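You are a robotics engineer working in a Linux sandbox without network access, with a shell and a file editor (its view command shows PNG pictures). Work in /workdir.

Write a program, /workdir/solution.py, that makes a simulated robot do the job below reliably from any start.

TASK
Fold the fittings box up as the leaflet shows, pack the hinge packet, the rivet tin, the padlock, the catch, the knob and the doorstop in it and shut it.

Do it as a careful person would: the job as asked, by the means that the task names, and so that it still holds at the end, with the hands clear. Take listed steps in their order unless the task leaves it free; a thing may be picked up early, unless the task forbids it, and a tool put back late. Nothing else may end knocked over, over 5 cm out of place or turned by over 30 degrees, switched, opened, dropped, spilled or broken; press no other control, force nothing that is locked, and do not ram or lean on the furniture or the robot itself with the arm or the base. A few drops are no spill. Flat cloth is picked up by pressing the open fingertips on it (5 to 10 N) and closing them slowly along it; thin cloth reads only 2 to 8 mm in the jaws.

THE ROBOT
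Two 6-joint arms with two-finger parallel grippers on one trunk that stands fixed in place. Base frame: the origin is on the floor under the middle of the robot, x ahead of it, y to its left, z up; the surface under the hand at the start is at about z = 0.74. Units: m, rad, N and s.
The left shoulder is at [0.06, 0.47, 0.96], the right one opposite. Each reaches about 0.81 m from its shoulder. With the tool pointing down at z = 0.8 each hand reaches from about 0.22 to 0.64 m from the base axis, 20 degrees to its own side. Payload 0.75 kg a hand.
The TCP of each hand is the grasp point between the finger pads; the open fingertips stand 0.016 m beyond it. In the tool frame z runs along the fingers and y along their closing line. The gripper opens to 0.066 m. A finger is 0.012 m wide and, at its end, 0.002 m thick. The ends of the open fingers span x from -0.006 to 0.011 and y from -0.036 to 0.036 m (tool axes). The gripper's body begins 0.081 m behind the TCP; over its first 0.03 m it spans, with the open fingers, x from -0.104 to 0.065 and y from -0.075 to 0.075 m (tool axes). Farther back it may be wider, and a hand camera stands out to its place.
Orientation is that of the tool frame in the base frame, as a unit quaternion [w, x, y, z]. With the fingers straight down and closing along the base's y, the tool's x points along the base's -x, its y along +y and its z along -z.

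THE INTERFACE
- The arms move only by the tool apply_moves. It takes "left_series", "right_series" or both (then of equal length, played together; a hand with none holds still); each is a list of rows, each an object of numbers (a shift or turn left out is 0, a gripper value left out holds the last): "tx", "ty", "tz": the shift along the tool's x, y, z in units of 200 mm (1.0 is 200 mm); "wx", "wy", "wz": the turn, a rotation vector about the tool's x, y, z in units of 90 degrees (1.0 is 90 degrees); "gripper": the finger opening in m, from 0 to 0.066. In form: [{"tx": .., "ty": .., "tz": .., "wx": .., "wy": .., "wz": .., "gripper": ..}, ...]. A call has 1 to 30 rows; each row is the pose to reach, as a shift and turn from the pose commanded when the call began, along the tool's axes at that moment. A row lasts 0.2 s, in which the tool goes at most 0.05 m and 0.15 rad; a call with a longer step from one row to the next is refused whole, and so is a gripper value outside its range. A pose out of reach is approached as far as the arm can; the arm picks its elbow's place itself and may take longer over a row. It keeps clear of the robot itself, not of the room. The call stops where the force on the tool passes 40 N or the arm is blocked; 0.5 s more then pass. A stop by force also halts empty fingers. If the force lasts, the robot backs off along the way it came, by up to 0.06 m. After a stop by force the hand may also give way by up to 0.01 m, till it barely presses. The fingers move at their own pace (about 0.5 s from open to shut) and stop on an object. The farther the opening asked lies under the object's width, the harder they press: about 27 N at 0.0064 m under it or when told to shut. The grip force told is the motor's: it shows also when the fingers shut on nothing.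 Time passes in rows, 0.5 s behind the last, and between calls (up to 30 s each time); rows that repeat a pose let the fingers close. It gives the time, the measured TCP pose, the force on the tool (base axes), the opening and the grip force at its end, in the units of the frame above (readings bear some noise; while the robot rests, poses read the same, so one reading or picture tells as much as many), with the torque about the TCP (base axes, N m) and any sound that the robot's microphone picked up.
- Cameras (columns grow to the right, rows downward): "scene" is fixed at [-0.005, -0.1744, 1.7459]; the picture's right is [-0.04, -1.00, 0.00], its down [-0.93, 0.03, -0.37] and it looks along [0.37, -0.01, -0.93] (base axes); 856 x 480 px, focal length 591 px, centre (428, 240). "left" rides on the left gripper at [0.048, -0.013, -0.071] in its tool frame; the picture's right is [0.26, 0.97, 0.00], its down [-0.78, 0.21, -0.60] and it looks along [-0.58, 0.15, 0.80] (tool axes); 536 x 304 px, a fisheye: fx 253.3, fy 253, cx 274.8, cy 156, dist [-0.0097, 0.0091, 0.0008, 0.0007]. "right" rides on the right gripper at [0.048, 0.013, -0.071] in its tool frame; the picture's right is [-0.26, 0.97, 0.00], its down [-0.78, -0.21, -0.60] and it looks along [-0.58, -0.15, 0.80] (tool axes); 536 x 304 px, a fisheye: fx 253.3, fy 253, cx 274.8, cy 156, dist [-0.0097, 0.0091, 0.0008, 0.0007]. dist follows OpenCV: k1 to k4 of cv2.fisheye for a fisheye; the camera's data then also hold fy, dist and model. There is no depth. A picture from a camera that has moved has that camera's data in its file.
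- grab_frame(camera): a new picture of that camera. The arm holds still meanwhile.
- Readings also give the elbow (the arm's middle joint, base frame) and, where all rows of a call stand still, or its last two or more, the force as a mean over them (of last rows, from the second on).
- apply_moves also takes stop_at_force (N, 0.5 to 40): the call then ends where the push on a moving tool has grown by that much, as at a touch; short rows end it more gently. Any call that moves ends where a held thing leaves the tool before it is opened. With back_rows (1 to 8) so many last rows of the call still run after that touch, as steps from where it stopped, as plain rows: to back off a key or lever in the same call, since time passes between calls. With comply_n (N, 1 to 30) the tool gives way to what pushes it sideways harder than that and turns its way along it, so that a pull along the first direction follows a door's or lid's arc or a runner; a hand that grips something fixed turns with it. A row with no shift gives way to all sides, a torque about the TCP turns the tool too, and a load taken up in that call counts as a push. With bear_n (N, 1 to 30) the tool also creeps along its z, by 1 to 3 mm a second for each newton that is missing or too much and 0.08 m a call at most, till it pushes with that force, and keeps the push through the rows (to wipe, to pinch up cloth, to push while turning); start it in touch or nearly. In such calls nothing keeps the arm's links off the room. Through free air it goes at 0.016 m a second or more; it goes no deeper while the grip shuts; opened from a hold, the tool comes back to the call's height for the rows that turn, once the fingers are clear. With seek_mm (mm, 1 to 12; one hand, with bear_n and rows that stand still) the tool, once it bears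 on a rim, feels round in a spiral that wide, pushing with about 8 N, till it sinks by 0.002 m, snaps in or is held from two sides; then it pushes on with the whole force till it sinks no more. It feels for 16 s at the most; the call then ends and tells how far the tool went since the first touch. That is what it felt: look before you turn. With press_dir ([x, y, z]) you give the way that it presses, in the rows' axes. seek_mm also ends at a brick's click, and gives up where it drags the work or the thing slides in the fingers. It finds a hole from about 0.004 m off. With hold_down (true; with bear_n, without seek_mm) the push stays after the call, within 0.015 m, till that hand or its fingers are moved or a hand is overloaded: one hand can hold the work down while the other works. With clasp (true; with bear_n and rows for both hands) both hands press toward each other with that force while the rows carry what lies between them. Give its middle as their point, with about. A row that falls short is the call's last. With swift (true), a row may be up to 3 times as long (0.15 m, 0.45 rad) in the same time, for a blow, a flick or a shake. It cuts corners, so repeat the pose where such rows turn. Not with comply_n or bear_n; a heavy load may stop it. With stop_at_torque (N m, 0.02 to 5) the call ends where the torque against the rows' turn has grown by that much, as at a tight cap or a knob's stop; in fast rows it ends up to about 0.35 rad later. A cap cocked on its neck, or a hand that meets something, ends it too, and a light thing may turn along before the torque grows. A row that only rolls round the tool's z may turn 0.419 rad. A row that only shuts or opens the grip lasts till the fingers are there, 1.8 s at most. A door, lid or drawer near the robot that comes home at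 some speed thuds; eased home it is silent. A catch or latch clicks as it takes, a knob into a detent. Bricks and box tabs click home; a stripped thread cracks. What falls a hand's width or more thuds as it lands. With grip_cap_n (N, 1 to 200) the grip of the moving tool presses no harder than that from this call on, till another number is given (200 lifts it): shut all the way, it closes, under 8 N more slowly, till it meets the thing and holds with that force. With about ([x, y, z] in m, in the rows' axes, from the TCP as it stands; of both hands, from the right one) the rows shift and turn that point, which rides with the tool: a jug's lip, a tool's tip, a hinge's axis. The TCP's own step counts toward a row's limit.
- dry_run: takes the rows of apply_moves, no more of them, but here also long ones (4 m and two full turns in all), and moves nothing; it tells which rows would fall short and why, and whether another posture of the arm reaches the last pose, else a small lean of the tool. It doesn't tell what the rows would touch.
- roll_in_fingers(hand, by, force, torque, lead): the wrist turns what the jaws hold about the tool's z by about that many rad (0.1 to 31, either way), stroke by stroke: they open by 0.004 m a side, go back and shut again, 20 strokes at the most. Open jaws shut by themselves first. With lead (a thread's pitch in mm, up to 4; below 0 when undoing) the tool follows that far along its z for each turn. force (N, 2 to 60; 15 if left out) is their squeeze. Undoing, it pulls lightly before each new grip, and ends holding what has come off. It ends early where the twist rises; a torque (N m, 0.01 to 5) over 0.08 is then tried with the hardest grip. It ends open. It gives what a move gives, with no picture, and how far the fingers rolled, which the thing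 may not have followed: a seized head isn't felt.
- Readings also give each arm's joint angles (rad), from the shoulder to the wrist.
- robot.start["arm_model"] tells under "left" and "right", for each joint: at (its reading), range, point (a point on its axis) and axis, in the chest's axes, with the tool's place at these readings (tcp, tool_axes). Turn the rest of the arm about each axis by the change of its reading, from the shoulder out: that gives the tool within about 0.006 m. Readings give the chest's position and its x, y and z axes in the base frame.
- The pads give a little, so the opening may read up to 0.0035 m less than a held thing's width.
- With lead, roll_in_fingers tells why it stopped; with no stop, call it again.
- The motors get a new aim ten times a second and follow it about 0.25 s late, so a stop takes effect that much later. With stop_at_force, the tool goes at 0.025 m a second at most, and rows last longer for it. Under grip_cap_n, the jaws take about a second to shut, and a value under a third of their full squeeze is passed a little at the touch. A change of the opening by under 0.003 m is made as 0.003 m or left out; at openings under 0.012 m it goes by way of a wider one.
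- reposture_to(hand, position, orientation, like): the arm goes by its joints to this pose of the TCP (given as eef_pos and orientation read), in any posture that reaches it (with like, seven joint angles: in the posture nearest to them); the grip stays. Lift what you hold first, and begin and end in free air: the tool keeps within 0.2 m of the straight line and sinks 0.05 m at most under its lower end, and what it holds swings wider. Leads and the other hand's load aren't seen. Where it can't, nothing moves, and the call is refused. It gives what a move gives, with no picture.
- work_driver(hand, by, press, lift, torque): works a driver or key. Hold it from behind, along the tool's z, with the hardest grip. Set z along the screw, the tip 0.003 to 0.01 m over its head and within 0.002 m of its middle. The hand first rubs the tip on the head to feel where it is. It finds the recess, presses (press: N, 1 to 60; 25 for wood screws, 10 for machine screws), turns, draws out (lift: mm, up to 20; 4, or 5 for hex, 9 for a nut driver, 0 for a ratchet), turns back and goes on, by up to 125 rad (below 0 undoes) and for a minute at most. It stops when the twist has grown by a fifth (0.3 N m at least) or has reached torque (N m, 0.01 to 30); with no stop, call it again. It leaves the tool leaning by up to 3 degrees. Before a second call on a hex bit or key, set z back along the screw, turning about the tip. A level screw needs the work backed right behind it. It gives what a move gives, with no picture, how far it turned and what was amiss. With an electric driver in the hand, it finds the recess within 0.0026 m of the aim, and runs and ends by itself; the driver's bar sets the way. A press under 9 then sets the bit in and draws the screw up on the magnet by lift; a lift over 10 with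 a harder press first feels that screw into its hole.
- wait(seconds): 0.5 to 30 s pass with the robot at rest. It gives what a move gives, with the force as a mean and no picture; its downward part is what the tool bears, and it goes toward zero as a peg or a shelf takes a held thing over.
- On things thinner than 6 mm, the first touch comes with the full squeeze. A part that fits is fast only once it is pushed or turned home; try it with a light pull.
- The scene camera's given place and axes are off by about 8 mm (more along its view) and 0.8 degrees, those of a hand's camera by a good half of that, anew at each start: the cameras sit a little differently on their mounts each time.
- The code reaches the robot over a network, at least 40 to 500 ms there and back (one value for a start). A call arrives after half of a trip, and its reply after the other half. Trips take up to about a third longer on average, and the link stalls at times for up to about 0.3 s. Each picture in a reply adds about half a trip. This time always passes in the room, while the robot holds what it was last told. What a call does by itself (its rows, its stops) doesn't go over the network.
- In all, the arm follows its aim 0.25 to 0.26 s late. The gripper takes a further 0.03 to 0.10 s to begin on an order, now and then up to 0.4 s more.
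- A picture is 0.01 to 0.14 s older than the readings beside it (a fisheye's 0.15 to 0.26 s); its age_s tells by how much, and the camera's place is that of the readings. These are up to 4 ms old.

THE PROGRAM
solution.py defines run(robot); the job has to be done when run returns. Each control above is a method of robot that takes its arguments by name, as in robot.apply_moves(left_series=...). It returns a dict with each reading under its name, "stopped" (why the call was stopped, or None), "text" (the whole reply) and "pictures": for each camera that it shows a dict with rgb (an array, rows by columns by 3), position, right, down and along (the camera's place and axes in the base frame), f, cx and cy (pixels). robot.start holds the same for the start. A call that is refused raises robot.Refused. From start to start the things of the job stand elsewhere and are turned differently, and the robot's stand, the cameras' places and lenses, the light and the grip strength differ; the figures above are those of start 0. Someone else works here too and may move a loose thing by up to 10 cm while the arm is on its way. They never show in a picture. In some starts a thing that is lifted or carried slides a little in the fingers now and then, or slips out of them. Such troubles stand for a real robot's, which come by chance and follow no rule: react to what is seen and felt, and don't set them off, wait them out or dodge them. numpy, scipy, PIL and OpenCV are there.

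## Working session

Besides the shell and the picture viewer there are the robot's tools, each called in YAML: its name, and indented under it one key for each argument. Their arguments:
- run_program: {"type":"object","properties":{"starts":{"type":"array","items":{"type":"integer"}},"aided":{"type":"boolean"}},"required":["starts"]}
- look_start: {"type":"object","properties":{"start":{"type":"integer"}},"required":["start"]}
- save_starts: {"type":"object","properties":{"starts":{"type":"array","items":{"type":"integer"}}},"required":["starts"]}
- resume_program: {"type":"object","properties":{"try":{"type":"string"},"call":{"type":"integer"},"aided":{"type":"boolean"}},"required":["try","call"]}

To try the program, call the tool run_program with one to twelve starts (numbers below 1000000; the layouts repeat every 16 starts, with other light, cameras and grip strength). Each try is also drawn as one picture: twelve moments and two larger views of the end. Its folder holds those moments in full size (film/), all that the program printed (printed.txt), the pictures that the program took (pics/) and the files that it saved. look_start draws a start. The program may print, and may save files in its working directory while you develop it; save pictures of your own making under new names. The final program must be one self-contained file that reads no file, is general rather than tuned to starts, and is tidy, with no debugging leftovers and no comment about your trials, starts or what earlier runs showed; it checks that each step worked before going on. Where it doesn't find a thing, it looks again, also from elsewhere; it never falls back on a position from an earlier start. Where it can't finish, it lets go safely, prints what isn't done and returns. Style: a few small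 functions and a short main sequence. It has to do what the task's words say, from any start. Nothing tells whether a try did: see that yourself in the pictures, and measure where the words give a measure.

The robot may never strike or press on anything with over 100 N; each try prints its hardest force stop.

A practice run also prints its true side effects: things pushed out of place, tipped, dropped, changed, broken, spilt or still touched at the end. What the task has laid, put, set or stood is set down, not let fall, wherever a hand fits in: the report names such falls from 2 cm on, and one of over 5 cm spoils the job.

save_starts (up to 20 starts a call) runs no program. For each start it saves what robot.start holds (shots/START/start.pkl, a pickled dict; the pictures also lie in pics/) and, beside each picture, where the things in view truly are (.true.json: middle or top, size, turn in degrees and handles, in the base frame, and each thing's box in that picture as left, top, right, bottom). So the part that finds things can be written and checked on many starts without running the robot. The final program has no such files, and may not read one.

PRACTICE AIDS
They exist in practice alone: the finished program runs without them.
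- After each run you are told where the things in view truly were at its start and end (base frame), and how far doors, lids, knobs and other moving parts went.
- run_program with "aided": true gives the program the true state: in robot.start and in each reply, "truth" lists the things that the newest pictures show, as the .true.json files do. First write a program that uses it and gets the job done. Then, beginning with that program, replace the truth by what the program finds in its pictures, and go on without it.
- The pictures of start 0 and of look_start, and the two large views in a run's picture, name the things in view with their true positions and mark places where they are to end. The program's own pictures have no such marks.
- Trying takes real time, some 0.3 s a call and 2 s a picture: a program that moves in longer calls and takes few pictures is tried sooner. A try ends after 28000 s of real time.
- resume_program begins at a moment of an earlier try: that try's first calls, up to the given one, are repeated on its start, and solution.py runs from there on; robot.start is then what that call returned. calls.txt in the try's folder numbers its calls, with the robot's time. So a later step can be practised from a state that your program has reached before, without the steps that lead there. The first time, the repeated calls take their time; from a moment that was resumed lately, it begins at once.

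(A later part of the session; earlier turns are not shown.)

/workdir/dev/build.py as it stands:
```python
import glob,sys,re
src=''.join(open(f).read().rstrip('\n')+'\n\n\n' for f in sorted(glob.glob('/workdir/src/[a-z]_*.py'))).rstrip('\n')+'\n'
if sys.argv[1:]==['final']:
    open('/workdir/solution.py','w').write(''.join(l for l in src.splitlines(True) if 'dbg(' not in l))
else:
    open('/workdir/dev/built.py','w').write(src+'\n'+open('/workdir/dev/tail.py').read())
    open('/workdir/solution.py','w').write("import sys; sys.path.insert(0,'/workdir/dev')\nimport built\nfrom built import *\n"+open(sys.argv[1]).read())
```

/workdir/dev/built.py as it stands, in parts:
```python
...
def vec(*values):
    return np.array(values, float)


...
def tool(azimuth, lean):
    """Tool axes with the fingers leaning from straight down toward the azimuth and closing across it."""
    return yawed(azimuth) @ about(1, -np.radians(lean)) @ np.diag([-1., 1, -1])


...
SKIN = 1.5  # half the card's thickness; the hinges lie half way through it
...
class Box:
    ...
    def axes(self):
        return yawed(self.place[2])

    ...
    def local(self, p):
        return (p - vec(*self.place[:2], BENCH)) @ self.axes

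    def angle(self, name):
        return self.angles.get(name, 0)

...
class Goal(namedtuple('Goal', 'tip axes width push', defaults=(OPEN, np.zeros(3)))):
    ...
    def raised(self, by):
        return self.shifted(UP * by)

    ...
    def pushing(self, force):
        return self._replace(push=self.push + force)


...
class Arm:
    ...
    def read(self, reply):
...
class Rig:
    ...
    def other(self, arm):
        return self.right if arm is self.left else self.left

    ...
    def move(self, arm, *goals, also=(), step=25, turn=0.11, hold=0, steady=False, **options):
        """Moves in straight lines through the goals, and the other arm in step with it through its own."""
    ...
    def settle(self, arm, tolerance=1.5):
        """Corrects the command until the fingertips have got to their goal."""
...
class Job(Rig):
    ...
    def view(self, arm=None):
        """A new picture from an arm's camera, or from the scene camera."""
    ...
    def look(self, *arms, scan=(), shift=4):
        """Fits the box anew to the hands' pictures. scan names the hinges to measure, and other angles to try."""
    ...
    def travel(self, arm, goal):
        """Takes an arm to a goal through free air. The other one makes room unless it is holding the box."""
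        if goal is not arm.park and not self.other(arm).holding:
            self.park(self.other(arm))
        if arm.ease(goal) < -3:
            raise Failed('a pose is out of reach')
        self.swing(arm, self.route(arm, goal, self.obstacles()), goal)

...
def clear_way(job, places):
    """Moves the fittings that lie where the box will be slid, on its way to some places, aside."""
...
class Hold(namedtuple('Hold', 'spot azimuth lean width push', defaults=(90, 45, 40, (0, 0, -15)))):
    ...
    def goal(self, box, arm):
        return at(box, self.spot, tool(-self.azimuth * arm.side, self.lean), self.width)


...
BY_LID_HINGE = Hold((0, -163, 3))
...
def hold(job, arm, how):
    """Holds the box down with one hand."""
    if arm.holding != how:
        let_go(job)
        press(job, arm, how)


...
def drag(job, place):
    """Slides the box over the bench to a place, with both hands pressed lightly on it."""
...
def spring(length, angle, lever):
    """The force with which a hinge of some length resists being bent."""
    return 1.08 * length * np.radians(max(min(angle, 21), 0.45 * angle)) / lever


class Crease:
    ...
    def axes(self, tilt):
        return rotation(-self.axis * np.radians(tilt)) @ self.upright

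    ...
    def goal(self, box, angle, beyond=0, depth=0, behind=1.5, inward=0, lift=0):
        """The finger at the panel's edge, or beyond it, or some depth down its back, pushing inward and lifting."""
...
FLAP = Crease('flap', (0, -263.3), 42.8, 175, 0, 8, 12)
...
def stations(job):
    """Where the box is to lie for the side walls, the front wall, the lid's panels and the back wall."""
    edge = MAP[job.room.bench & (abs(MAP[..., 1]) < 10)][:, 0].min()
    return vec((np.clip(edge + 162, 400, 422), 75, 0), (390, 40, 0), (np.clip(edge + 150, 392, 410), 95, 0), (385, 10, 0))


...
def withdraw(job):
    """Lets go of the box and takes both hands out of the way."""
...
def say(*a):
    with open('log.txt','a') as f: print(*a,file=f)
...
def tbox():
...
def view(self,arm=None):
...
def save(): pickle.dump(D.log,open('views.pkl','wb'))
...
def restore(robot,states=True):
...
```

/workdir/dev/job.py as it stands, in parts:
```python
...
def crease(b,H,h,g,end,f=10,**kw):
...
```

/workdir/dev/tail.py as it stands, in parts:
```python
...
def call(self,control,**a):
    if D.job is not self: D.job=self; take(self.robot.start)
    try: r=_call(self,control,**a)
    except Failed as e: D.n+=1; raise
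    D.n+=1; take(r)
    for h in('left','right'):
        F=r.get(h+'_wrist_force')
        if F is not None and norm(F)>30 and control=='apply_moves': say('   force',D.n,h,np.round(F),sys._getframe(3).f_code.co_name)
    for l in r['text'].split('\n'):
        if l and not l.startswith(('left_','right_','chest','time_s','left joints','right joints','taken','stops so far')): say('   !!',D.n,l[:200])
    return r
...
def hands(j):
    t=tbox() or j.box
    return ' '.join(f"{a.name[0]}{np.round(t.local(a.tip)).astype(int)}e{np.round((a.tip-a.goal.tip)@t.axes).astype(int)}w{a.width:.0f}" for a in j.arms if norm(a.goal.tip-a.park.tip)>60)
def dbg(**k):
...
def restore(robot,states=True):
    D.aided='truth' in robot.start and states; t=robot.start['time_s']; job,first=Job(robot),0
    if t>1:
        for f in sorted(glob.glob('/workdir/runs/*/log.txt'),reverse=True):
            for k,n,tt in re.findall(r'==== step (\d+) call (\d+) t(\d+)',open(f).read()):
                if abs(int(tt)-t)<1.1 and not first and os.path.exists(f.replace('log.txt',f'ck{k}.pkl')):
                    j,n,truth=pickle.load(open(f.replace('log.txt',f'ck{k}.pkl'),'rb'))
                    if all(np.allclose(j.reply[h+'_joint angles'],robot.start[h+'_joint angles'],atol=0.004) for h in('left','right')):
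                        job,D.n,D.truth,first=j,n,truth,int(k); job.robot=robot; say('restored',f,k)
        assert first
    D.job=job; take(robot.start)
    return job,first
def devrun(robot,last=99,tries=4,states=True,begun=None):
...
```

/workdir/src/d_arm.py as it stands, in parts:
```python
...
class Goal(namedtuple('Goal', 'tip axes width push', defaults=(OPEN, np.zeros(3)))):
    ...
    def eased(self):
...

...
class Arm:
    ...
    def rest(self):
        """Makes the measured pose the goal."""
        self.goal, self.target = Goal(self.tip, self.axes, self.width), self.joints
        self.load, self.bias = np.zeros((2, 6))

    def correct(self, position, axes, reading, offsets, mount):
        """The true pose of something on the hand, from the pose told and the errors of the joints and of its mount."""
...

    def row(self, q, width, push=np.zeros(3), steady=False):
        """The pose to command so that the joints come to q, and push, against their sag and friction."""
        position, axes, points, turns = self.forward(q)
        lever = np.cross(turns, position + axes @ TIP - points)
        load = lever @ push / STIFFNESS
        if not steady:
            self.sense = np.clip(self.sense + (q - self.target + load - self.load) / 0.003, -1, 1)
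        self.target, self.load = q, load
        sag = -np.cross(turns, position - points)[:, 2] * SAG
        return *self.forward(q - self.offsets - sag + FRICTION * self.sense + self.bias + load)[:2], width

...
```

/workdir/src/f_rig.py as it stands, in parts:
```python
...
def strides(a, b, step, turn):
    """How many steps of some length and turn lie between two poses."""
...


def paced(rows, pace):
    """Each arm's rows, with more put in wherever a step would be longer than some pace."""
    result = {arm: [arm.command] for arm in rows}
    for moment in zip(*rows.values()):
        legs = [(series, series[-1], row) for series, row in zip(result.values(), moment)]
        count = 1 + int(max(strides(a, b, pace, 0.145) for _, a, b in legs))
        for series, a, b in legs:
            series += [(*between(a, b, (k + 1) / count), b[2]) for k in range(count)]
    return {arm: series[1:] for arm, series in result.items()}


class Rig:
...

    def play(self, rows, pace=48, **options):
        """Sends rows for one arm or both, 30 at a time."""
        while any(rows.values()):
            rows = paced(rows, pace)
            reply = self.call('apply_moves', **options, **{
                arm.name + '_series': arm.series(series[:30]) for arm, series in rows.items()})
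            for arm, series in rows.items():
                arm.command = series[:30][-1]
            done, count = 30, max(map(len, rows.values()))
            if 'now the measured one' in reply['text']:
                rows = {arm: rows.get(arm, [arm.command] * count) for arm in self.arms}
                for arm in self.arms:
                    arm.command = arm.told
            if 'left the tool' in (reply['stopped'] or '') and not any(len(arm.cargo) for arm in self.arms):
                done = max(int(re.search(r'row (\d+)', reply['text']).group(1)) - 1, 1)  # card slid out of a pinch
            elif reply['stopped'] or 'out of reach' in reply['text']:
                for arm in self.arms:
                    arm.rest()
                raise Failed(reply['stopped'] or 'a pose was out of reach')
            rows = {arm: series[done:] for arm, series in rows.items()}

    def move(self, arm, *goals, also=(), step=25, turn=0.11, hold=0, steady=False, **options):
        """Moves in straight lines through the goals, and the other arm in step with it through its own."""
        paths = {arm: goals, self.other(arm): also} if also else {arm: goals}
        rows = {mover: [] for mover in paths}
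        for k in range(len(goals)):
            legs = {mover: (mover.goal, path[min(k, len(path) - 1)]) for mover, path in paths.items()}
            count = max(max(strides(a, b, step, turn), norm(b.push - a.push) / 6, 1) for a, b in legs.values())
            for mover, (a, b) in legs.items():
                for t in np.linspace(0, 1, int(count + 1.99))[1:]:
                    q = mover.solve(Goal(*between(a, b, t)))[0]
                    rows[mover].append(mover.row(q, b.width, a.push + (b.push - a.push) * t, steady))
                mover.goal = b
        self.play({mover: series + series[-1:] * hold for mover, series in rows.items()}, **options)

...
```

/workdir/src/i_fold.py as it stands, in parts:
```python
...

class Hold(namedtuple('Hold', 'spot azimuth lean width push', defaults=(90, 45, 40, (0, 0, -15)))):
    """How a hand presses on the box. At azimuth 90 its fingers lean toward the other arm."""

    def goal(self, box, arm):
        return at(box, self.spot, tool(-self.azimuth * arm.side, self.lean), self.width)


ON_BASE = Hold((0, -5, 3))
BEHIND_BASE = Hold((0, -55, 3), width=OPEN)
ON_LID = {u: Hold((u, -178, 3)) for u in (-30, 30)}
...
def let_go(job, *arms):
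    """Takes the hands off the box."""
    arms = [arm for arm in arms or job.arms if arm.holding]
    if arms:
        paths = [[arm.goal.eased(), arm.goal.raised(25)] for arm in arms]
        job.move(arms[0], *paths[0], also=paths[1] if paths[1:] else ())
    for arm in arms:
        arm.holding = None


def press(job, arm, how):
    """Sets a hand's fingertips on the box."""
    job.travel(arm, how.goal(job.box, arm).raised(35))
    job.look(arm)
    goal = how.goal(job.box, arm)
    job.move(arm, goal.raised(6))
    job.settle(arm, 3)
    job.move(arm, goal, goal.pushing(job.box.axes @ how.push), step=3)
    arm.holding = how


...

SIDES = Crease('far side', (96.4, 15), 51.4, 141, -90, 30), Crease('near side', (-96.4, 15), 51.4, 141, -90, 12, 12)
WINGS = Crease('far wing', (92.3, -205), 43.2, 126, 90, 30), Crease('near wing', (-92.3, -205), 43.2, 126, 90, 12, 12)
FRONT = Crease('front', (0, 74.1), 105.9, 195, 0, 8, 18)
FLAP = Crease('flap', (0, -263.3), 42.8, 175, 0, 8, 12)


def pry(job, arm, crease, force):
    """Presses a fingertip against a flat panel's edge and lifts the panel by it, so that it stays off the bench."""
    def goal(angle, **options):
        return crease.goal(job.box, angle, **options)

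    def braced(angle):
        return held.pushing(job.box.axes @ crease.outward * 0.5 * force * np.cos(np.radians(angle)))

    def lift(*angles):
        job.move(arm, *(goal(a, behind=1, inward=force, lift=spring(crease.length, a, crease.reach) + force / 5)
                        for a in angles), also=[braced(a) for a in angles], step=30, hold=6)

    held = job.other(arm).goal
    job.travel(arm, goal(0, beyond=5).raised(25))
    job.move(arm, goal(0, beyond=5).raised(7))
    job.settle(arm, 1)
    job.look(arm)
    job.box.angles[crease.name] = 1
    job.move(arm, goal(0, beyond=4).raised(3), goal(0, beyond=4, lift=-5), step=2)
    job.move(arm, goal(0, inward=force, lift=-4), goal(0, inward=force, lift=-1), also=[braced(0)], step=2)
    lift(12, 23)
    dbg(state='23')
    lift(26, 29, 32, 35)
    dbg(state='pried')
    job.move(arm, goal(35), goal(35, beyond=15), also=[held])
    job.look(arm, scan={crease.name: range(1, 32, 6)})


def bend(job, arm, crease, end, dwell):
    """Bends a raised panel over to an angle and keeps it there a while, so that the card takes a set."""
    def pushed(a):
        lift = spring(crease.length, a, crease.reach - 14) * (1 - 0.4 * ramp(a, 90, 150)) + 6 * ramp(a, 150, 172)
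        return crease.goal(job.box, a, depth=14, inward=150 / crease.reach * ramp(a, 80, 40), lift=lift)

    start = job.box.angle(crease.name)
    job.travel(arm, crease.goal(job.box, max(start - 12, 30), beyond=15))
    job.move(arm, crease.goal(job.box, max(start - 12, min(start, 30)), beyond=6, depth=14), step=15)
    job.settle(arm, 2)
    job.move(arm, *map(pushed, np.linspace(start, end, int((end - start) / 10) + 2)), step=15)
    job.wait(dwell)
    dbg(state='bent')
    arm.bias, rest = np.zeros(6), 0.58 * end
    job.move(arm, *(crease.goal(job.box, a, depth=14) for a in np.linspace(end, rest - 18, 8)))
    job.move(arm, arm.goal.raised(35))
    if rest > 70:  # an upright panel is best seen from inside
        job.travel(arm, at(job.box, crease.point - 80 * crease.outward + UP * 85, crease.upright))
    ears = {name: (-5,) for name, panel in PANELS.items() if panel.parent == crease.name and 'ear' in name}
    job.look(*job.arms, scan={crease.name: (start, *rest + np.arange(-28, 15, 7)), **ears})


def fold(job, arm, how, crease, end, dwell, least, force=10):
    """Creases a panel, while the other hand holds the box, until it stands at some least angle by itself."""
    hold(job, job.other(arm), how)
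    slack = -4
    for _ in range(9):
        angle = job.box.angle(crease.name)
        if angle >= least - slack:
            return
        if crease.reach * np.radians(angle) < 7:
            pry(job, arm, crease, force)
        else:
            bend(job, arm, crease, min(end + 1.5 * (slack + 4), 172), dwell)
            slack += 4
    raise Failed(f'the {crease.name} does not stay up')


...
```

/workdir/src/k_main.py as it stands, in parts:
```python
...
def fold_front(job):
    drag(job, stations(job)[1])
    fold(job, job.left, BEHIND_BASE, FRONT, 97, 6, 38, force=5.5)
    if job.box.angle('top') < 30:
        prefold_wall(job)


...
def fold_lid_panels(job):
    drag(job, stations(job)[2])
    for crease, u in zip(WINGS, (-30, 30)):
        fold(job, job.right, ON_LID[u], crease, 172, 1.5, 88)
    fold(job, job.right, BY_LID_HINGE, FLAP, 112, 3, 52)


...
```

resume_program:
  try: "069_start3"
  call: 373
  aided: true

```text
start 3: the program ran to its end; ended at 763 s after 62 calls; force stops 0; side effects: order box lid is still touched; picture: runs/072_start3/film.png
truly, at the start (base frame, m): fittings box middle [0.431, 0.046, 0.741], turned 175.0 degrees; hinge packet middle [0.342, -0.304, 0.75], turned -164.0 degrees; fittings box inside top [0.431, 0.045, 0.743], turned 175.0 degrees; rivet tin middle [0.45, -0.361, 0.75], turned 37.0 degrees; padlock middle [0.686, -0.288, 0.748], turned 63.0 degrees; catch middle [0.304, 0.286, 0.748], turned -53.0 degrees; knob middle [0.542, 0.375, 0.752], turned 35.0 degrees; doorstop middle [0.468, 0.294, 0.751], turned -63.0 degrees; fittings box right front ear middle [0.318, 0.157, 0.741], turned to -0.0 degrees (shut 90.0, open 0.0); fittings box inner wall middle [0.445, 0.203,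 0.741], turned to -0.0 degrees (shut 90.0, open 0.0); fittings box wall top middle [0.442, 0.174, 0.741], turned to -0.0 degrees (shut 90.0, open 0.0); fittings box front wall middle [0.44, 0.146, 0.741], turned to -0.0 degrees (shut 90.0, open 0.0); fittings box right lid wing middle [0.302, -0.14, 0.741], turned to 0.0 degrees (shut 90.0, open 0.0); fittings box lid middle [0.413, -0.147, 0.741], turned to 0.0 degrees (shut 90.0, open 0.0); fittings box right back ear middle [0.3, -0.041, 0.741], turned to 0.0 degrees (shut 90.0, open 0.0); fittings box right side middle [0.309, 0.058, 0.741], turned to 0.0 degrees (shut 90.0, open 0.0)
truly, at the end (base frame, m): fittings box middle [0.4, 0.093, 0.742], turned -177.0 degrees; hinge packet middle [0.559, -0.323, 0.75], turned -179.0 degrees; rivet tin middle [0.45, -0.361, 0.75], turned 37.0 degrees; padlock middle [0.686, -0.288, 0.748], turned 63.0 degrees; knob middle [0.542, 0.375, 0.752], turned 35.0 degrees; doorstop middle [0.445, 0.346, 0.751], turned -64.0 degrees; fittings box lid middle [0.41, -0.101, 0.741], turned to 0.1 degrees (shut 90.0, open 0.0); fittings box lid flap middle [0.415, -0.191, 0.744], turned to 5.6 degrees (shut 90.0, open 0.0); fittings box back wall middle [0.405, -0.007, 0.741], turned to -0.1 degrees (shut 90.0, open 0.0); fittings box left back ear middle [0.502, -0.001, 0.767], turned to -0.4 degrees (shut 90.0, open 0.0); fittings box left lid wing middle [0.521, -0.099, 0.742], turned to 0.3 degrees (shut 90.0, open 0.0); fittings box right lid wing middle [0.299, -0.11, 0.744], turned to 6.9 degrees (shut 90.0, open 0.0); fittings box right back ear middle [0.3, -0.01, 0.767], turned to -18.1 degrees (shut 90.0, open 0.0); fittings box left side middle [0.497, 0.098, 0.767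], turned to 88.8 degrees (shut 90.0, open 0.0); fittings box right side middle [0.303, 0.088, 0.767], turned to 89.4 degrees (shut 90.0, open 0.0); fittings box inner wall middle [0.397, 0.16, 0.768], turned to 97.6 degrees (shut 90.0, open 0.0)
truly, parts that move: fittings box right front ear turns from 90 (shut) to 0 (open) degrees: -0 at the start, -0 to -0 on the way, -0 at the end; fittings box inner wall turns from 90 (shut) to 0 (open) degrees: -0 at the start, -0 to 97.6 on the way, 97.6 at the end; fittings box wall top turns from 90 (shut) to 0 (open) degrees: -0 at the start, -0 to 81.5 on the way, 81.5 at the end; fittings box front wall turns from 90 (shut) to 0 (open) degrees: -0 at the start, -0 to 89.5 on the way, 89.5 at the end; fittings box right lid wing turns from 90 (shut) to 0 (open) degrees: 0 at the start, 0 to 23.7 on the way, 6.9 at the end; fittings box lid turns from 90 (shut) to 0 (open) degrees: 0 at the start, -0.1 to 0.1 on the way, 0.1 at the end; fittings box right back ear turns from 90 (shut) to 0 (open) degrees: 0 at the start, -18.1 to 0 on the way, -18.1 at the end; fittings box right side turns from 90 (shut) to 0 (open) degrees: 0 at the start, 0 to 89.4 on the way, 89.4 at the end
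```

```bash
cd /workdir && grep -h "TRIAL\|^F\|force" runs/072_start3/log.txt | cut -c1-460
```

```text
TRIAL near wing f10 t12 d5 s0 p48 x2 [(12, 23)] (5.4,-1,-0.5) (1.1,-1,-0.6) (-2.3,-1,16.5)24 (12.3,-0,24.7)7 [-1.  3.  0.]
TRIAL flap f10 t12 d5 s0 p48 x2 [(12, 23)] (5.1,2,-1.4) (-2.3,1,-0.9) (-36.8,10,24.8)2 (11.6,-2,24.0)2 [-1.  1.  0.]
TRIAL flap f10 t12 d5 s0 p48 x2 [(12, 23)] (6.3,1,-1.7) (-2.2,-0,-1.0) (-4.7,-0,14.3)23 (11.9,1,22.4)6 [0. 0. 0.]
```

```bash
cd /workdir && cat > dev/m3.py <<'E'
def corner(arm,crease,box):
    c=vec(-4.5*np.clip(8*arm.axes[2,0],-1,1),crease.finger*arm.width/2,0); p=box.local(arm.tip+arm.axes@c)-crease.point
    return vec(p@crease.outward-crease.reach,p@crease.axis,p[2]+SKIN)
def trial(job,arm,crease,force=10,tilt=12,down=3,steady=True,pace=48,A=((12,),),brace=0.5,extra=1,hold=0,lean=None):
    c=deepcopy(crease); c.scoop=tilt
    if lean is not None: c.upright=tool(np.degrees(np.arctan2(crease.upright[1,2],crease.upright[0,2])),lean)
    held=job.other(arm).goal; P=[]
    def braced(a): return held.pushing(job.box.axes@c.outward*brace*force*np.cos(np.radians(a)))
    def note(look=True):
        p=corner(arm,c,job.box)
        if look: job.view(arm)
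        P.append(f'({p[0]:.1f},{p[1]:.0f},{p[2]:.1f})'+(f'{tbox().angle(c.name):.0f}' if look else '')); return tbox().angle(c.name)
    job.travel(arm,c.goal(job.box,0,beyond=5).raised(7)); job.settle(arm,1); job.look(arm); box=job.box; t0=tbox()
    job.move(arm,c.goal(box,0,beyond=4).raised(3),c.goal(box,0,beyond=4,lift=-down),step=2); note(0)
    job.move(arm,c.goal(box,0,inward=9,lift=-down),c.goal(box,0,inward=9,lift=-down),c.goal(box,0,inward=9,lift=-down),c.goal(box,0,inward=force,lift=-down),also=[braced(0)],step=2,steady=steady); note(0)
    for B in A:
        job.move(arm,*(c.goal(box,a,behind=1,inward=force,lift=spring(c.length,a,c.reach)+extra) for a in B),also=[braced(a) for a in B],step=30,pace=pace,hold=hold)
        r=note()
    job.move(arm,c.goal(box,B[-1]),c.goal(box,B[-1],beyond=15),also=[held])
    say('TRIAL',c.name,f'f{force} t{tilt} l{lean} p{pace}',*P,tbox().place-t0.place)
    return r
def run(robot):
    job,k=restore(robot)
    try:
        drag(job,stations(job)[2])
        for c,how in((FLAP,BY_LID_HINGE),):
            hold(job,job.left,how)
            for v in [dict(pace=48),dict(pace=3),dict(pace=48,tilt=5),dict(pace=3,tilt=5),dict(pace=3,tilt=20),dict(pace=3,tilt=7,lean=0.01),dict(pace=3,tilt=7,lean=25)]:
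                for f in(6,4,3,2):
                    try:
                        if trial(job,job.right,c,force=f,**v)<4: break
                    except Failed as e: say('F',e); withdraw(job); hold(job,job.left,how)
    finally: save()
E
python3 dev/build.py dev/m3.py
```

```text
(no output)
```

resume_program:
  try: "069_start3"
  call: 373
  aided: true

```text
start 3: the program ran to its end; ended at 905 s after 187 calls; force stops 0; side effects: order box lid is still touched; picture: runs/073_start3/film.png
truly, at the start (base frame, m): fittings box middle [0.431, 0.046, 0.741], turned 175.0 degrees; hinge packet middle [0.342, -0.304, 0.75], turned -164.0 degrees; fittings box inside top [0.431, 0.045, 0.743], turned 175.0 degrees; rivet tin middle [0.45, -0.361, 0.75], turned 37.0 degrees; padlock middle [0.686, -0.288, 0.748], turned 63.0 degrees; catch middle [0.304, 0.286, 0.748], turned -53.0 degrees; knob middle [0.542, 0.375, 0.752], turned 35.0 degrees; doorstop middle [0.468, 0.294, 0.751], turned -63.0 degrees; fittings box right front ear middle [0.318, 0.157, 0.741], turned to -0.0 degrees (shut 90.0, open 0.0); fittings box inner wall middle [0.445, 0.203, 0.741], turned to -0.0 degrees (shut 90.0, open 0.0); fittings box wall top middle [0.442, 0.174, 0.741], turned to -0.0 degrees (shut 90.0, open 0.0); fittings box front wall middle [0.44, 0.146, 0.741], turned to -0.0 degrees (shut 90.0, open 0.0); fittings box right lid wing middle [0.302, -0.14, 0.741], turned to 0.0 degrees (shut 90.0, open 0.0); fittings box lid middle [0.413, -0.147, 0.741], turned to 0.0 degrees (shut 90.0, open 0.0); fittings box right back ear middle [0.3, -0.041, 0.741], turned to 0.0 degrees (shut 90.0, open 0.0); fittings box right side middle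 [0.309, 0.058, 0.741], turned to 0.0 degrees (shut 90.0, open 0.0)
truly, at the end (base frame, m): fittings box middle [0.399, 0.095, 0.742], turned -176.0 degrees; hinge packet middle [0.559, -0.323, 0.75], turned -179.0 degrees; rivet tin middle [0.45, -0.361, 0.75], turned 37.0 degrees; padlock middle [0.686, -0.288, 0.748], turned 63.0 degrees; knob middle [0.542, 0.375, 0.752], turned 35.0 degrees; doorstop middle [0.445, 0.346, 0.751], turned -64.0 degrees; fittings box lid flap middle [0.417, -0.189, 0.741], turned to 0.0 degrees (shut 90.0, open 0.0); fittings box lid middle [0.412, -0.099, 0.741], turned to 0.1 degrees (shut 90.0, open 0.0); fittings box back wall middle [0.405, -0.005, 0.741], turned to -0.1 degrees (shut 90.0, open 0.0); fittings box left back ear middle [0.502, 0.002, 0.767], turned to -0.3 degrees (shut 90.0, open 0.0); fittings box left lid wing middle [0.523, -0.095, 0.742], turned to 0.3 degrees (shut 90.0, open 0.0); fittings box right lid wing middle [0.301, -0.11, 0.742], turned to 0.4 degrees (shut 90.0, open 0.0); fittings box right back ear middle [0.3, -0.01, 0.767], turned to -18.0 degrees (shut 90.0, open 0.0); fittings box left side middle [0.496, 0.101, 0.767], turned to 88.8 degrees (shut 90.0, open 0.0); fittings box right side middle [0.302, 0.088, 0.767], turned to 89.2 degrees (shut 90.0, open 0.0); fittings box inner wall middle [0.395, 0.162, 0.768], turned to 97.4 degrees (shut 90.0, open 0.0)
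truly, parts that move: fittings box right front ear turns from 90 (shut) to 0 (open) degrees: -0 at the start, -0 to -0 on the way, -0 at the end; fittings box inner wall turns from 90 (shut) to 0 (open) degrees: -0 at the start, -0 to 97.6 on the way, 97.4 at the end; fittings box wall top turns from 90 (shut) to 0 (open) degrees: -0 at the start, -0 to 81.5 on the way, 81.5 at the end; fittings box front wall turns from 90 (shut) to 0 (open) degrees: -0 at the start, -0 to 89.5 on the way, 89.5 at the end; fittings box right lid wing turns from 90 (shut) to 0 (open) degrees: 0 at the start, 0 to 0.4 on the way, 0.4 at the end; fittings box lid turns from 90 (shut) to 0 (open) degrees: 0 at the start, -0.1 to 0.1 on the way, 0.1 at the end; fittings box right back ear turns from 90 (shut) to 0 (open) degrees: 0 at the start, -18.1 to 0 on the way, -18 at the end; fittings box right side turns from 90 (shut) to 0 (open) degrees: 0 at the start, 0 to 89.4 on the way, 89.2 at the end
```

```bash
cd /workdir && grep -h "TRIAL\|^F\|force" runs/073_start3/log.txt | cut -c1-460
```

```text
TRIAL flap f6 t12 lNone p48 (5.1,2,-1.2) (-2.4,4,-1.1) (-2.8,4,7.3)12 [0. 0. 0.]
TRIAL flap f4 t12 lNone p48 (6.8,0,-1.3) (-2.5,2,-1.0) (-14.5,2,13.6)1 [0. 1. 0.]
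TRIAL flap f6 t12 lNone p3 (5.0,2,-1.2) (-2.9,4,-1.2) (-3.6,3,7.1)11 [-1.  1.  0.]
TRIAL flap f4 t12 lNone p3 (4.6,-0,-1.2) (-1.9,2,-1.1) (-16.0,2,14.2)0 [0. 0. 0.]
TRIAL flap f6 t5 lNone p48 (6.0,-1,-1.3) (-2.2,1,-1.5) (-2.3,1,5.0)9 [0. 0. 0.]
TRIAL flap f4 t5 lNone p48 (6.3,3,-1.3) (-1.7,4,-1.6) (-1.9,3,6.2)10 [0. 0. 0.]
TRIAL flap f3 t5 lNone p48 (3.6,-0,-0.6) (-1.4,2,-1.5) (-8.2,0,12.7)0 [0. 1. 0.]
TRIAL flap f6 t5 lNone p3 (6.1,4,-1.4) (-1.5,4,-1.5) (-2.0,4,5.5)9 [0. 0. 0.]
TRIAL flap f4 t5 lNone p3 (3.2,1,-1.8) (-1.7,2,-1.3) (-1.8,2,5.6)10 [0. 0. 0.]
TRIAL flap f3 t5 lNone p3 (1.8,0,-1.4) (-1.7,1,-1.4) (-14.9,4,13.4)0 [0. 0. 0.]
TRIAL flap f6 t20 lNone p3 (5.5,3,-0.9) (-1.7,4,-1.0) (-19.1,8,14.9)0 [0. 0. 0.]
TRIAL flap f6 t7 l0.01 p3 (5.2,1,-1.6) (-1.7,2,-1.5) (-2.3,2,4.9)9 [0. 0. 0.]
TRIAL flap f4 t7 l0.01 p3 (3.8,2,-1.6) (-1.8,2,-1.4) (-2.0,2,6.1)10 [0. 0. 0.]
TRIAL flap f3 t7 l0.01 p3 (4.5,-0,-1.5) (-1.2,1,-1.7) (-1.7,1,6.1)10 [0. 0. 0.]
TRIAL flap f2 t7 l0.01 p3 (6.9,1,-1.5) (-1.5,3,-1.5) (-11.4,2,11.7)1 [0. 0. 0.]
TRIAL flap f6 t7 l25 p3 (6.0,3,-1.0) (-2.0,2,-0.6) (-2.9,0,7.4)12 [-1.  0.  1.]
TRIAL flap f4 t7 l25 p3 (4.8,0,-0.9) (-1.9,0,-0.7) (-4.8,-2,11.0)0 [0. 1. 0.]
```

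```bash
cd /workdir && python3 - <<'E'
p='dev/m3.py'; s=open(p).read()
s=s.replace("hold=0,lean=None):","hold=0,lean=None,follow=0):")
s=s.replace("    for B in A:\n","    for B in A:\n        c.scoop=tilt-follow*B[-1]\n")
s=s.replace("l{lean} p{pace}'","l{lean} p{pace} fo{follow}'")
a=s.index("            for v in [");b=s.index("                    try:")
s=s[:a]+'''            for v in [dict(tilt=12,follow=1),dict(tilt=5,follow=0.6),dict(tilt=5,follow=-1),dict(tilt=5,follow=0.6,lean=25),dict(tilt=5,follow=0.6,lean=0.01),dict(tilt=20,follow=1.6)]:
                for f in(6,4,3,2,1.2):
'''+s[b:]
open(p,'w').write(s)
E
python3 dev/build.py dev/m3.py
```

```text
(no output)
```

resume_program:
  try: "069_start3"
  call: 373
  aided: true

```text
start 3: the program ran to its end; ended at 840 s after 138 calls; force stops 0; side effects: order box lid is still touched; picture: runs/074_start3/film.png
truly, at the start (base frame, m): fittings box middle [0.431, 0.046, 0.741], turned 175.0 degrees; hinge packet middle [0.342, -0.304, 0.75], turned -164.0 degrees; fittings box inside top [0.431, 0.045, 0.743], turned 175.0 degrees; rivet tin middle [0.45, -0.361, 0.75], turned 37.0 degrees; padlock middle [0.686, -0.288, 0.748], turned 63.0 degrees; catch middle [0.304, 0.286, 0.748], turned -53.0 degrees; knob middle [0.542, 0.375, 0.752], turned 35.0 degrees; doorstop middle [0.468, 0.294, 0.751], turned -63.0 degrees; fittings box right front ear middle [0.318, 0.157, 0.741], turned to -0.0 degrees (shut 90.0, open 0.0); fittings box inner wall middle [0.445, 0.203, 0.741], turned to -0.0 degrees (shut 90.0, open 0.0); fittings box wall top middle [0.442, 0.174, 0.741], turned to -0.0 degrees (shut 90.0, open 0.0); fittings box front wall middle [0.44, 0.146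, 0.741], turned to -0.0 degrees (shut 90.0, open 0.0); fittings box right lid wing middle [0.302, -0.14, 0.741], turned to 0.0 degrees (shut 90.0, open 0.0); fittings box lid middle [0.413, -0.147, 0.741], turned to 0.0 degrees (shut 90.0, open 0.0); fittings box right back ear middle [0.3, -0.041, 0.741], turned to 0.0 degrees (shut 90.0, open 0.0); fittings box right side middle [0.309, 0.058, 0.741], turned to 0.0 degrees (shut 90.0, open 0.0)
truly, at the end (base frame, m): fittings box middle [0.399, 0.096, 0.742], turned -177.0 degrees; hinge packet middle [0.559, -0.323, 0.75], turned -179.0 degrees; rivet tin middle [0.45, -0.361, 0.75], turned 37.0 degrees; padlock middle [0.686, -0.288, 0.748], turned 63.0 degrees; knob middle [0.542, 0.375, 0.752], turned 35.0 degrees; doorstop middle [0.445, 0.346, 0.751], turned -64.0 degrees; fittings box lid flap middle [0.414, -0.188, 0.742], turned to 1.2 degrees (shut 90.0, open 0.0); fittings box lid middle [0.409, -0.098, 0.741], turned to 0.1 degrees (shut 90.0, open 0.0); fittings box back wall middle [0.404, -0.004, 0.741], turned to -0.1 degrees (shut 90.0, open 0.0); fittings box left back ear middle [0.501, 0.002, 0.767], turned to -0.3 degrees (shut 90.0, open 0.0); fittings box left lid wing middle [0.521, -0.096, 0.742], turned to 0.3 degrees (shut 90.0, open 0.0); fittings box right lid wing middle [0.298, -0.107, 0.742], turned to 0.4 degrees (shut 90.0, open 0.0); fittings box right back ear middle [0.299, -0.008, 0.767], turned to -18.0 degrees (shut 90.0, open 0.0); fittings box left side middle [0.496, 0.101, 0.767], turned to 88.8 degrees (shut 90.0, open 0.0); fittings box right side middle [0.302, 0.09, 0.767], turned to 89.3 degrees (shut 90.0, open 0.0); fittings box inner wall middle [0.395, 0.163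, 0.768], turned to 97.5 degrees (shut 90.0, open 0.0)
truly, parts that move: fittings box right front ear turns from 90 (shut) to 0 (open) degrees: -0 at the start, -0 to -0 on the way, -0 at the end; fittings box inner wall turns from 90 (shut) to 0 (open) degrees: -0 at the start, -0 to 97.6 on the way, 97.5 at the end; fittings box wall top turns from 90 (shut) to 0 (open) degrees: -0 at the start, -0 to 81.5 on the way, 81.5 at the end; fittings box front wall turns from 90 (shut) to 0 (open) degrees: -0 at the start, -0 to 89.5 on the way, 89.5 at the end; fittings box right lid wing turns from 90 (shut) to 0 (open) degrees: 0 at the start, 0 to 0.4 on the way, 0.4 at the end; fittings box lid turns from 90 (shut) to 0 (open) degrees: 0 at the start, -0.2 to 0.1 on the way, 0.1 at the end; fittings box right back ear turns from 90 (shut) to 0 (open) degrees: 0 at the start, -18.1 to 0 on the way, -18 at the end; fittings box right side turns from 90 (shut) to 0 (open) degrees: 0 at the start, 0 to 89.4 on the way, 89.3 at the end
```

```bash
cd /workdir && grep -h "TRIAL\|^F\|force" runs/074_start3/log.txt | cut -c1-460
```

```text
TRIAL flap f6 t12 lNone p48 fo1 (4.4,3,-1.2) (-1.0,3,-1.3) (-3.4,1,7.5)12 [-1.  1.  1.]
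TRIAL flap f4 t12 lNone p48 fo1 (4.6,1,-1.3) (-2.4,1,-1.3) (-18.8,4,12.1)1 [-1.  1.  0.]
TRIAL flap f6 t5 lNone p48 fo0.6 (4.2,0,-1.5) (-2.2,1,-1.3) (-2.8,0,7.8)12 [0. 0. 0.]
TRIAL flap f4 t5 lNone p48 fo0.6 (5.5,3,-1.5) (-2.2,4,-1.4) (-16.6,3,12.6)0 [0. 0. 0.]
TRIAL flap f6 t5 lNone p48 fo-1 (4.4,1,-1.4) (-1.7,1,-1.6) (-2.7,0,7.7)12 [0. 0. 0.]
TRIAL flap f4 t5 lNone p48 fo-1 (2.7,1,-1.4) (-1.2,2,-1.3) (-12.7,3,14.1)0 [0. 0. 0.]
TRIAL flap f6 t5 l25 p48 fo0.6 (5.8,2,-0.8) (-1.7,1,-0.9) (-2.1,1,6.3)10 [0. 0. 0.]
TRIAL flap f4 t5 l25 p48 fo0.6 (4.6,0,-0.9) (-1.5,0,-1.0) (-8.4,-2,10.7)0 [0. 0. 0.]
TRIAL flap f6 t5 l0.01 p48 fo0.6 (3.9,3,-1.7) (-1.9,3,-1.8) (-2.3,3,6.8)11 [0. 1. 0.]
TRIAL flap f4 t5 l0.01 p48 fo0.6 (4.8,-2,-0.3) (-1.5,0,-1.0) (-21.0,7,13.8)0 [0. 0. 0.]
TRIAL flap f6 t20 lNone p48 fo1.6 (2.6,0,-1.0) (-2.2,2,-0.9) (-2.3,2,7.3)10 [0. 0. 0.]
TRIAL flap f4 t20 lNone p48 fo1.6 (5.8,1,-1.2) (-2.2,4,-1.2) (-16.5,1,14.8)1 [0. 0. 0.]
```

```bash
cd /workdir && python3 - <<'E'
p='src/d_arm.py'; s=open(p).read()
s=s.replace("def row(self, q, width, push=np.zeros(3), steady=False):","def row(self, q, width, push=np.zeros(3)):")
s=s.replace("        if not steady:\n","        if not self.steady:\n")
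s=s.replace('''        self.load, self.bias = np.zeros((2, 6))
''','''        self.load, self.bias = np.zeros((2, 6))
        self.steady = False  # whether the commands keep to the same side of the joints' friction
''')
open(p,'w').write(s)
p='src/f_rig.py'; s=open(p).read()
s=s.replace('''def paced(rows, pace):
    """Each arm's rows, with more put in wherever a step would be longer than some pace."""''','''def paced(rows):
    """Each arm's rows, with more put in wherever a step would be longer than the robot allows."""''')
s=s.replace("strides(a, b, pace, 0.145)","strides(a, b, 48, 0.145)")
s=s.replace("def play(self, rows, pace=48, **options):","def play(self, rows, **options):").replace("rows = paced(rows, pace)","rows = paced(rows)")
s=s.replace("step=25, turn=0.11, hold=0, steady=False, **options):","step=25, turn=0.11, hold=0, **options):")
s=s.replace("mover.row(q, b.width, a.push + (b.push - a.push) * t, steady))","mover.row(q, b.width, a.push + (b.push - a.push) * t))")
open(p,'w').write(s)
p='src/i_fold.py'; s=open(p).read()
s=s.replace("defaults=(90, 45, 40, (0, 0, -15)))):","defaults=(90, 45, 40, (0, 0, -21)))):")
s=s.replace('''    arms = [arm for arm in arms or job.arms if arm.holding]
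    if arms:
        paths = [[arm.goal.eased(), arm.goal.raised(25)] for arm in arms]
        job.move(arms[0], *paths[0], also=paths[1] if paths[1:] else ())
    for arm in arms:
        arm.holding = None
''','''    arms = [arm for arm in arms or job.arms if arm.holding]
    for arm in arms:
        arm.holding, arm.steady = None, False
    if arms:
        paths = [[arm.goal.eased(), arm.goal.raised(25)] for arm in arms]
        job.move(arms[0], *paths[0], also=paths[1] if paths[1:] else ())
''')
s=s.replace('''    job.move(arm, goal, goal.pushing(job.box.axes @ how.push), step=3)
    arm.holding = how
''','''    job.move(arm, goal, goal.pushing(job.box.axes @ how.push * 0.75), step=3)
    arm.holding, arm.steady, arm.sense = how, firmly, arm.sense * (not firmly)
    job.move(arm, goal.pushing(job.box.axes @ how.push))
''')
s=s.replace("def press(job, arm, how):","def press(job, arm, how, firmly=False):")
s=s.replace("        press(job, arm, how)\n","        press(job, arm, how, firmly=True)\n")
s=s.replace("(0, -15, 3)","(0, -15, 3)")
a=s.index("def pry(");b=s.index("def bend(")
s=s[:a]+'''def pry(job, arm, crease, force):
    """Presses a fingertip against a flat panel's edge and lifts the panel by it, so that it stays off the bench."""
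    def goal(angle, **options):
        return crease.goal(job.box, angle, **options)

    def braced(angle):
        return held.pushing(job.box.axes @ crease.outward * 0.55 * force * np.cos(np.radians(angle)))

    def lift(*angles):
        job.move(arm, *(goal(a, behind=1, inward=force, lift=spring(crease.length, a, crease.reach) + 2)
                        for a in angles), also=[braced(a) for a in angles], step=30, hold=6)

    held = job.other(arm).goal
    job.travel(arm, goal(0, beyond=5).raised(25))
    job.move(arm, goal(0, beyond=5).raised(7))
    job.settle(arm, 1)
    job.look(arm)
    job.box.angles[crease.name] = 1
    job.move(arm, goal(0, beyond=4).raised(3), goal(0, beyond=4, lift=-4), step=2)
    arm.steady = True
    job.move(arm, goal(0, inward=force, lift=-4), also=[braced(0)], step=2)
    arm.steady = False
    dbg(state='0')
    lift(4, 8, 12, 16, 20)
    dbg(state='20')
    lift(23, 26, 29, 32)
    dbg(state='pried')
    job.move(arm, goal(32), goal(32, beyond=15), also=[held])
    job.look(arm, scan={crease.name: range(1, 32, 6)})


'''+s[b:]
s=s.replace("141, -90, 12, 12)","141, -90, 12)").replace("126, 90, 12, 12)","126, 90, 12)").replace("175, 0, 8, 12)","175, 0, 8)")
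s=s.replace("def fold(job, arm, how, crease, end, dwell, least, force=10):","def fold(job, arm, how, crease, end, dwell, least, force=13):")
open(p,'w').write(s)
p='src/k_main.py'; s=open(p).read()
s=s.replace("force=5.5)","force=7)").replace("FLAP, 112, 3, 52)","FLAP, 112, 3, 52, force=14)")
open(p,'w').write(s)
p='dev/tail.py'; s=open(p).read()
s=s.replace("""w{a.width:.0f}" for a in j.arms""","""w{a.width:.0f}F{norm(j.reply[a.name+'_wrist_force']):.0f}" for a in j.arms""")
s=s.replace("job.robot=robot; say('restored',f,k)","job.robot=robot; say('restored',f,k); [setattr(a,'steady',getattr(a,'steady',False)) for a in job.arms]")
s=s.replace("norm(F)>30","norm(F)>33")
open(p,'w').write(s)
E
cat > dev/m4.py <<'E'
def run(robot):
    job=devrun(robot,0,2)
    try:
        clear_way(job,stations(job)[:3])
        for st,arm,L in((0,job.left,[(SIDES[0],ON_BASE,13),(SIDES[1],ON_BASE,13)]),(1,job.left,[(FRONT,BEHIND_BASE,7)]),(2,job.right,[(WINGS[0],ON_LID[-30],13),(WINGS[1],ON_LID[30],13),(FLAP,BY_LID_HINGE,14)])):
            if st==1: job.box.angles['front']=0
            drag(job,stations(job)[st])
            for c,how,f in L:
                for k in range(3):
                    try:
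                        hold(job,job.other(arm),how); pry(job,arm,c,f)
                    except Failed as e: say('F',e); withdraw(job)
                    say('TRIAL',c.name,k,round(tbox().angle(c.name),1))
                    if tbox().angle(c.name)>3: break
    finally: save()
E
python3 dev/build.py dev/m4.py
```

```text
(no output)
```

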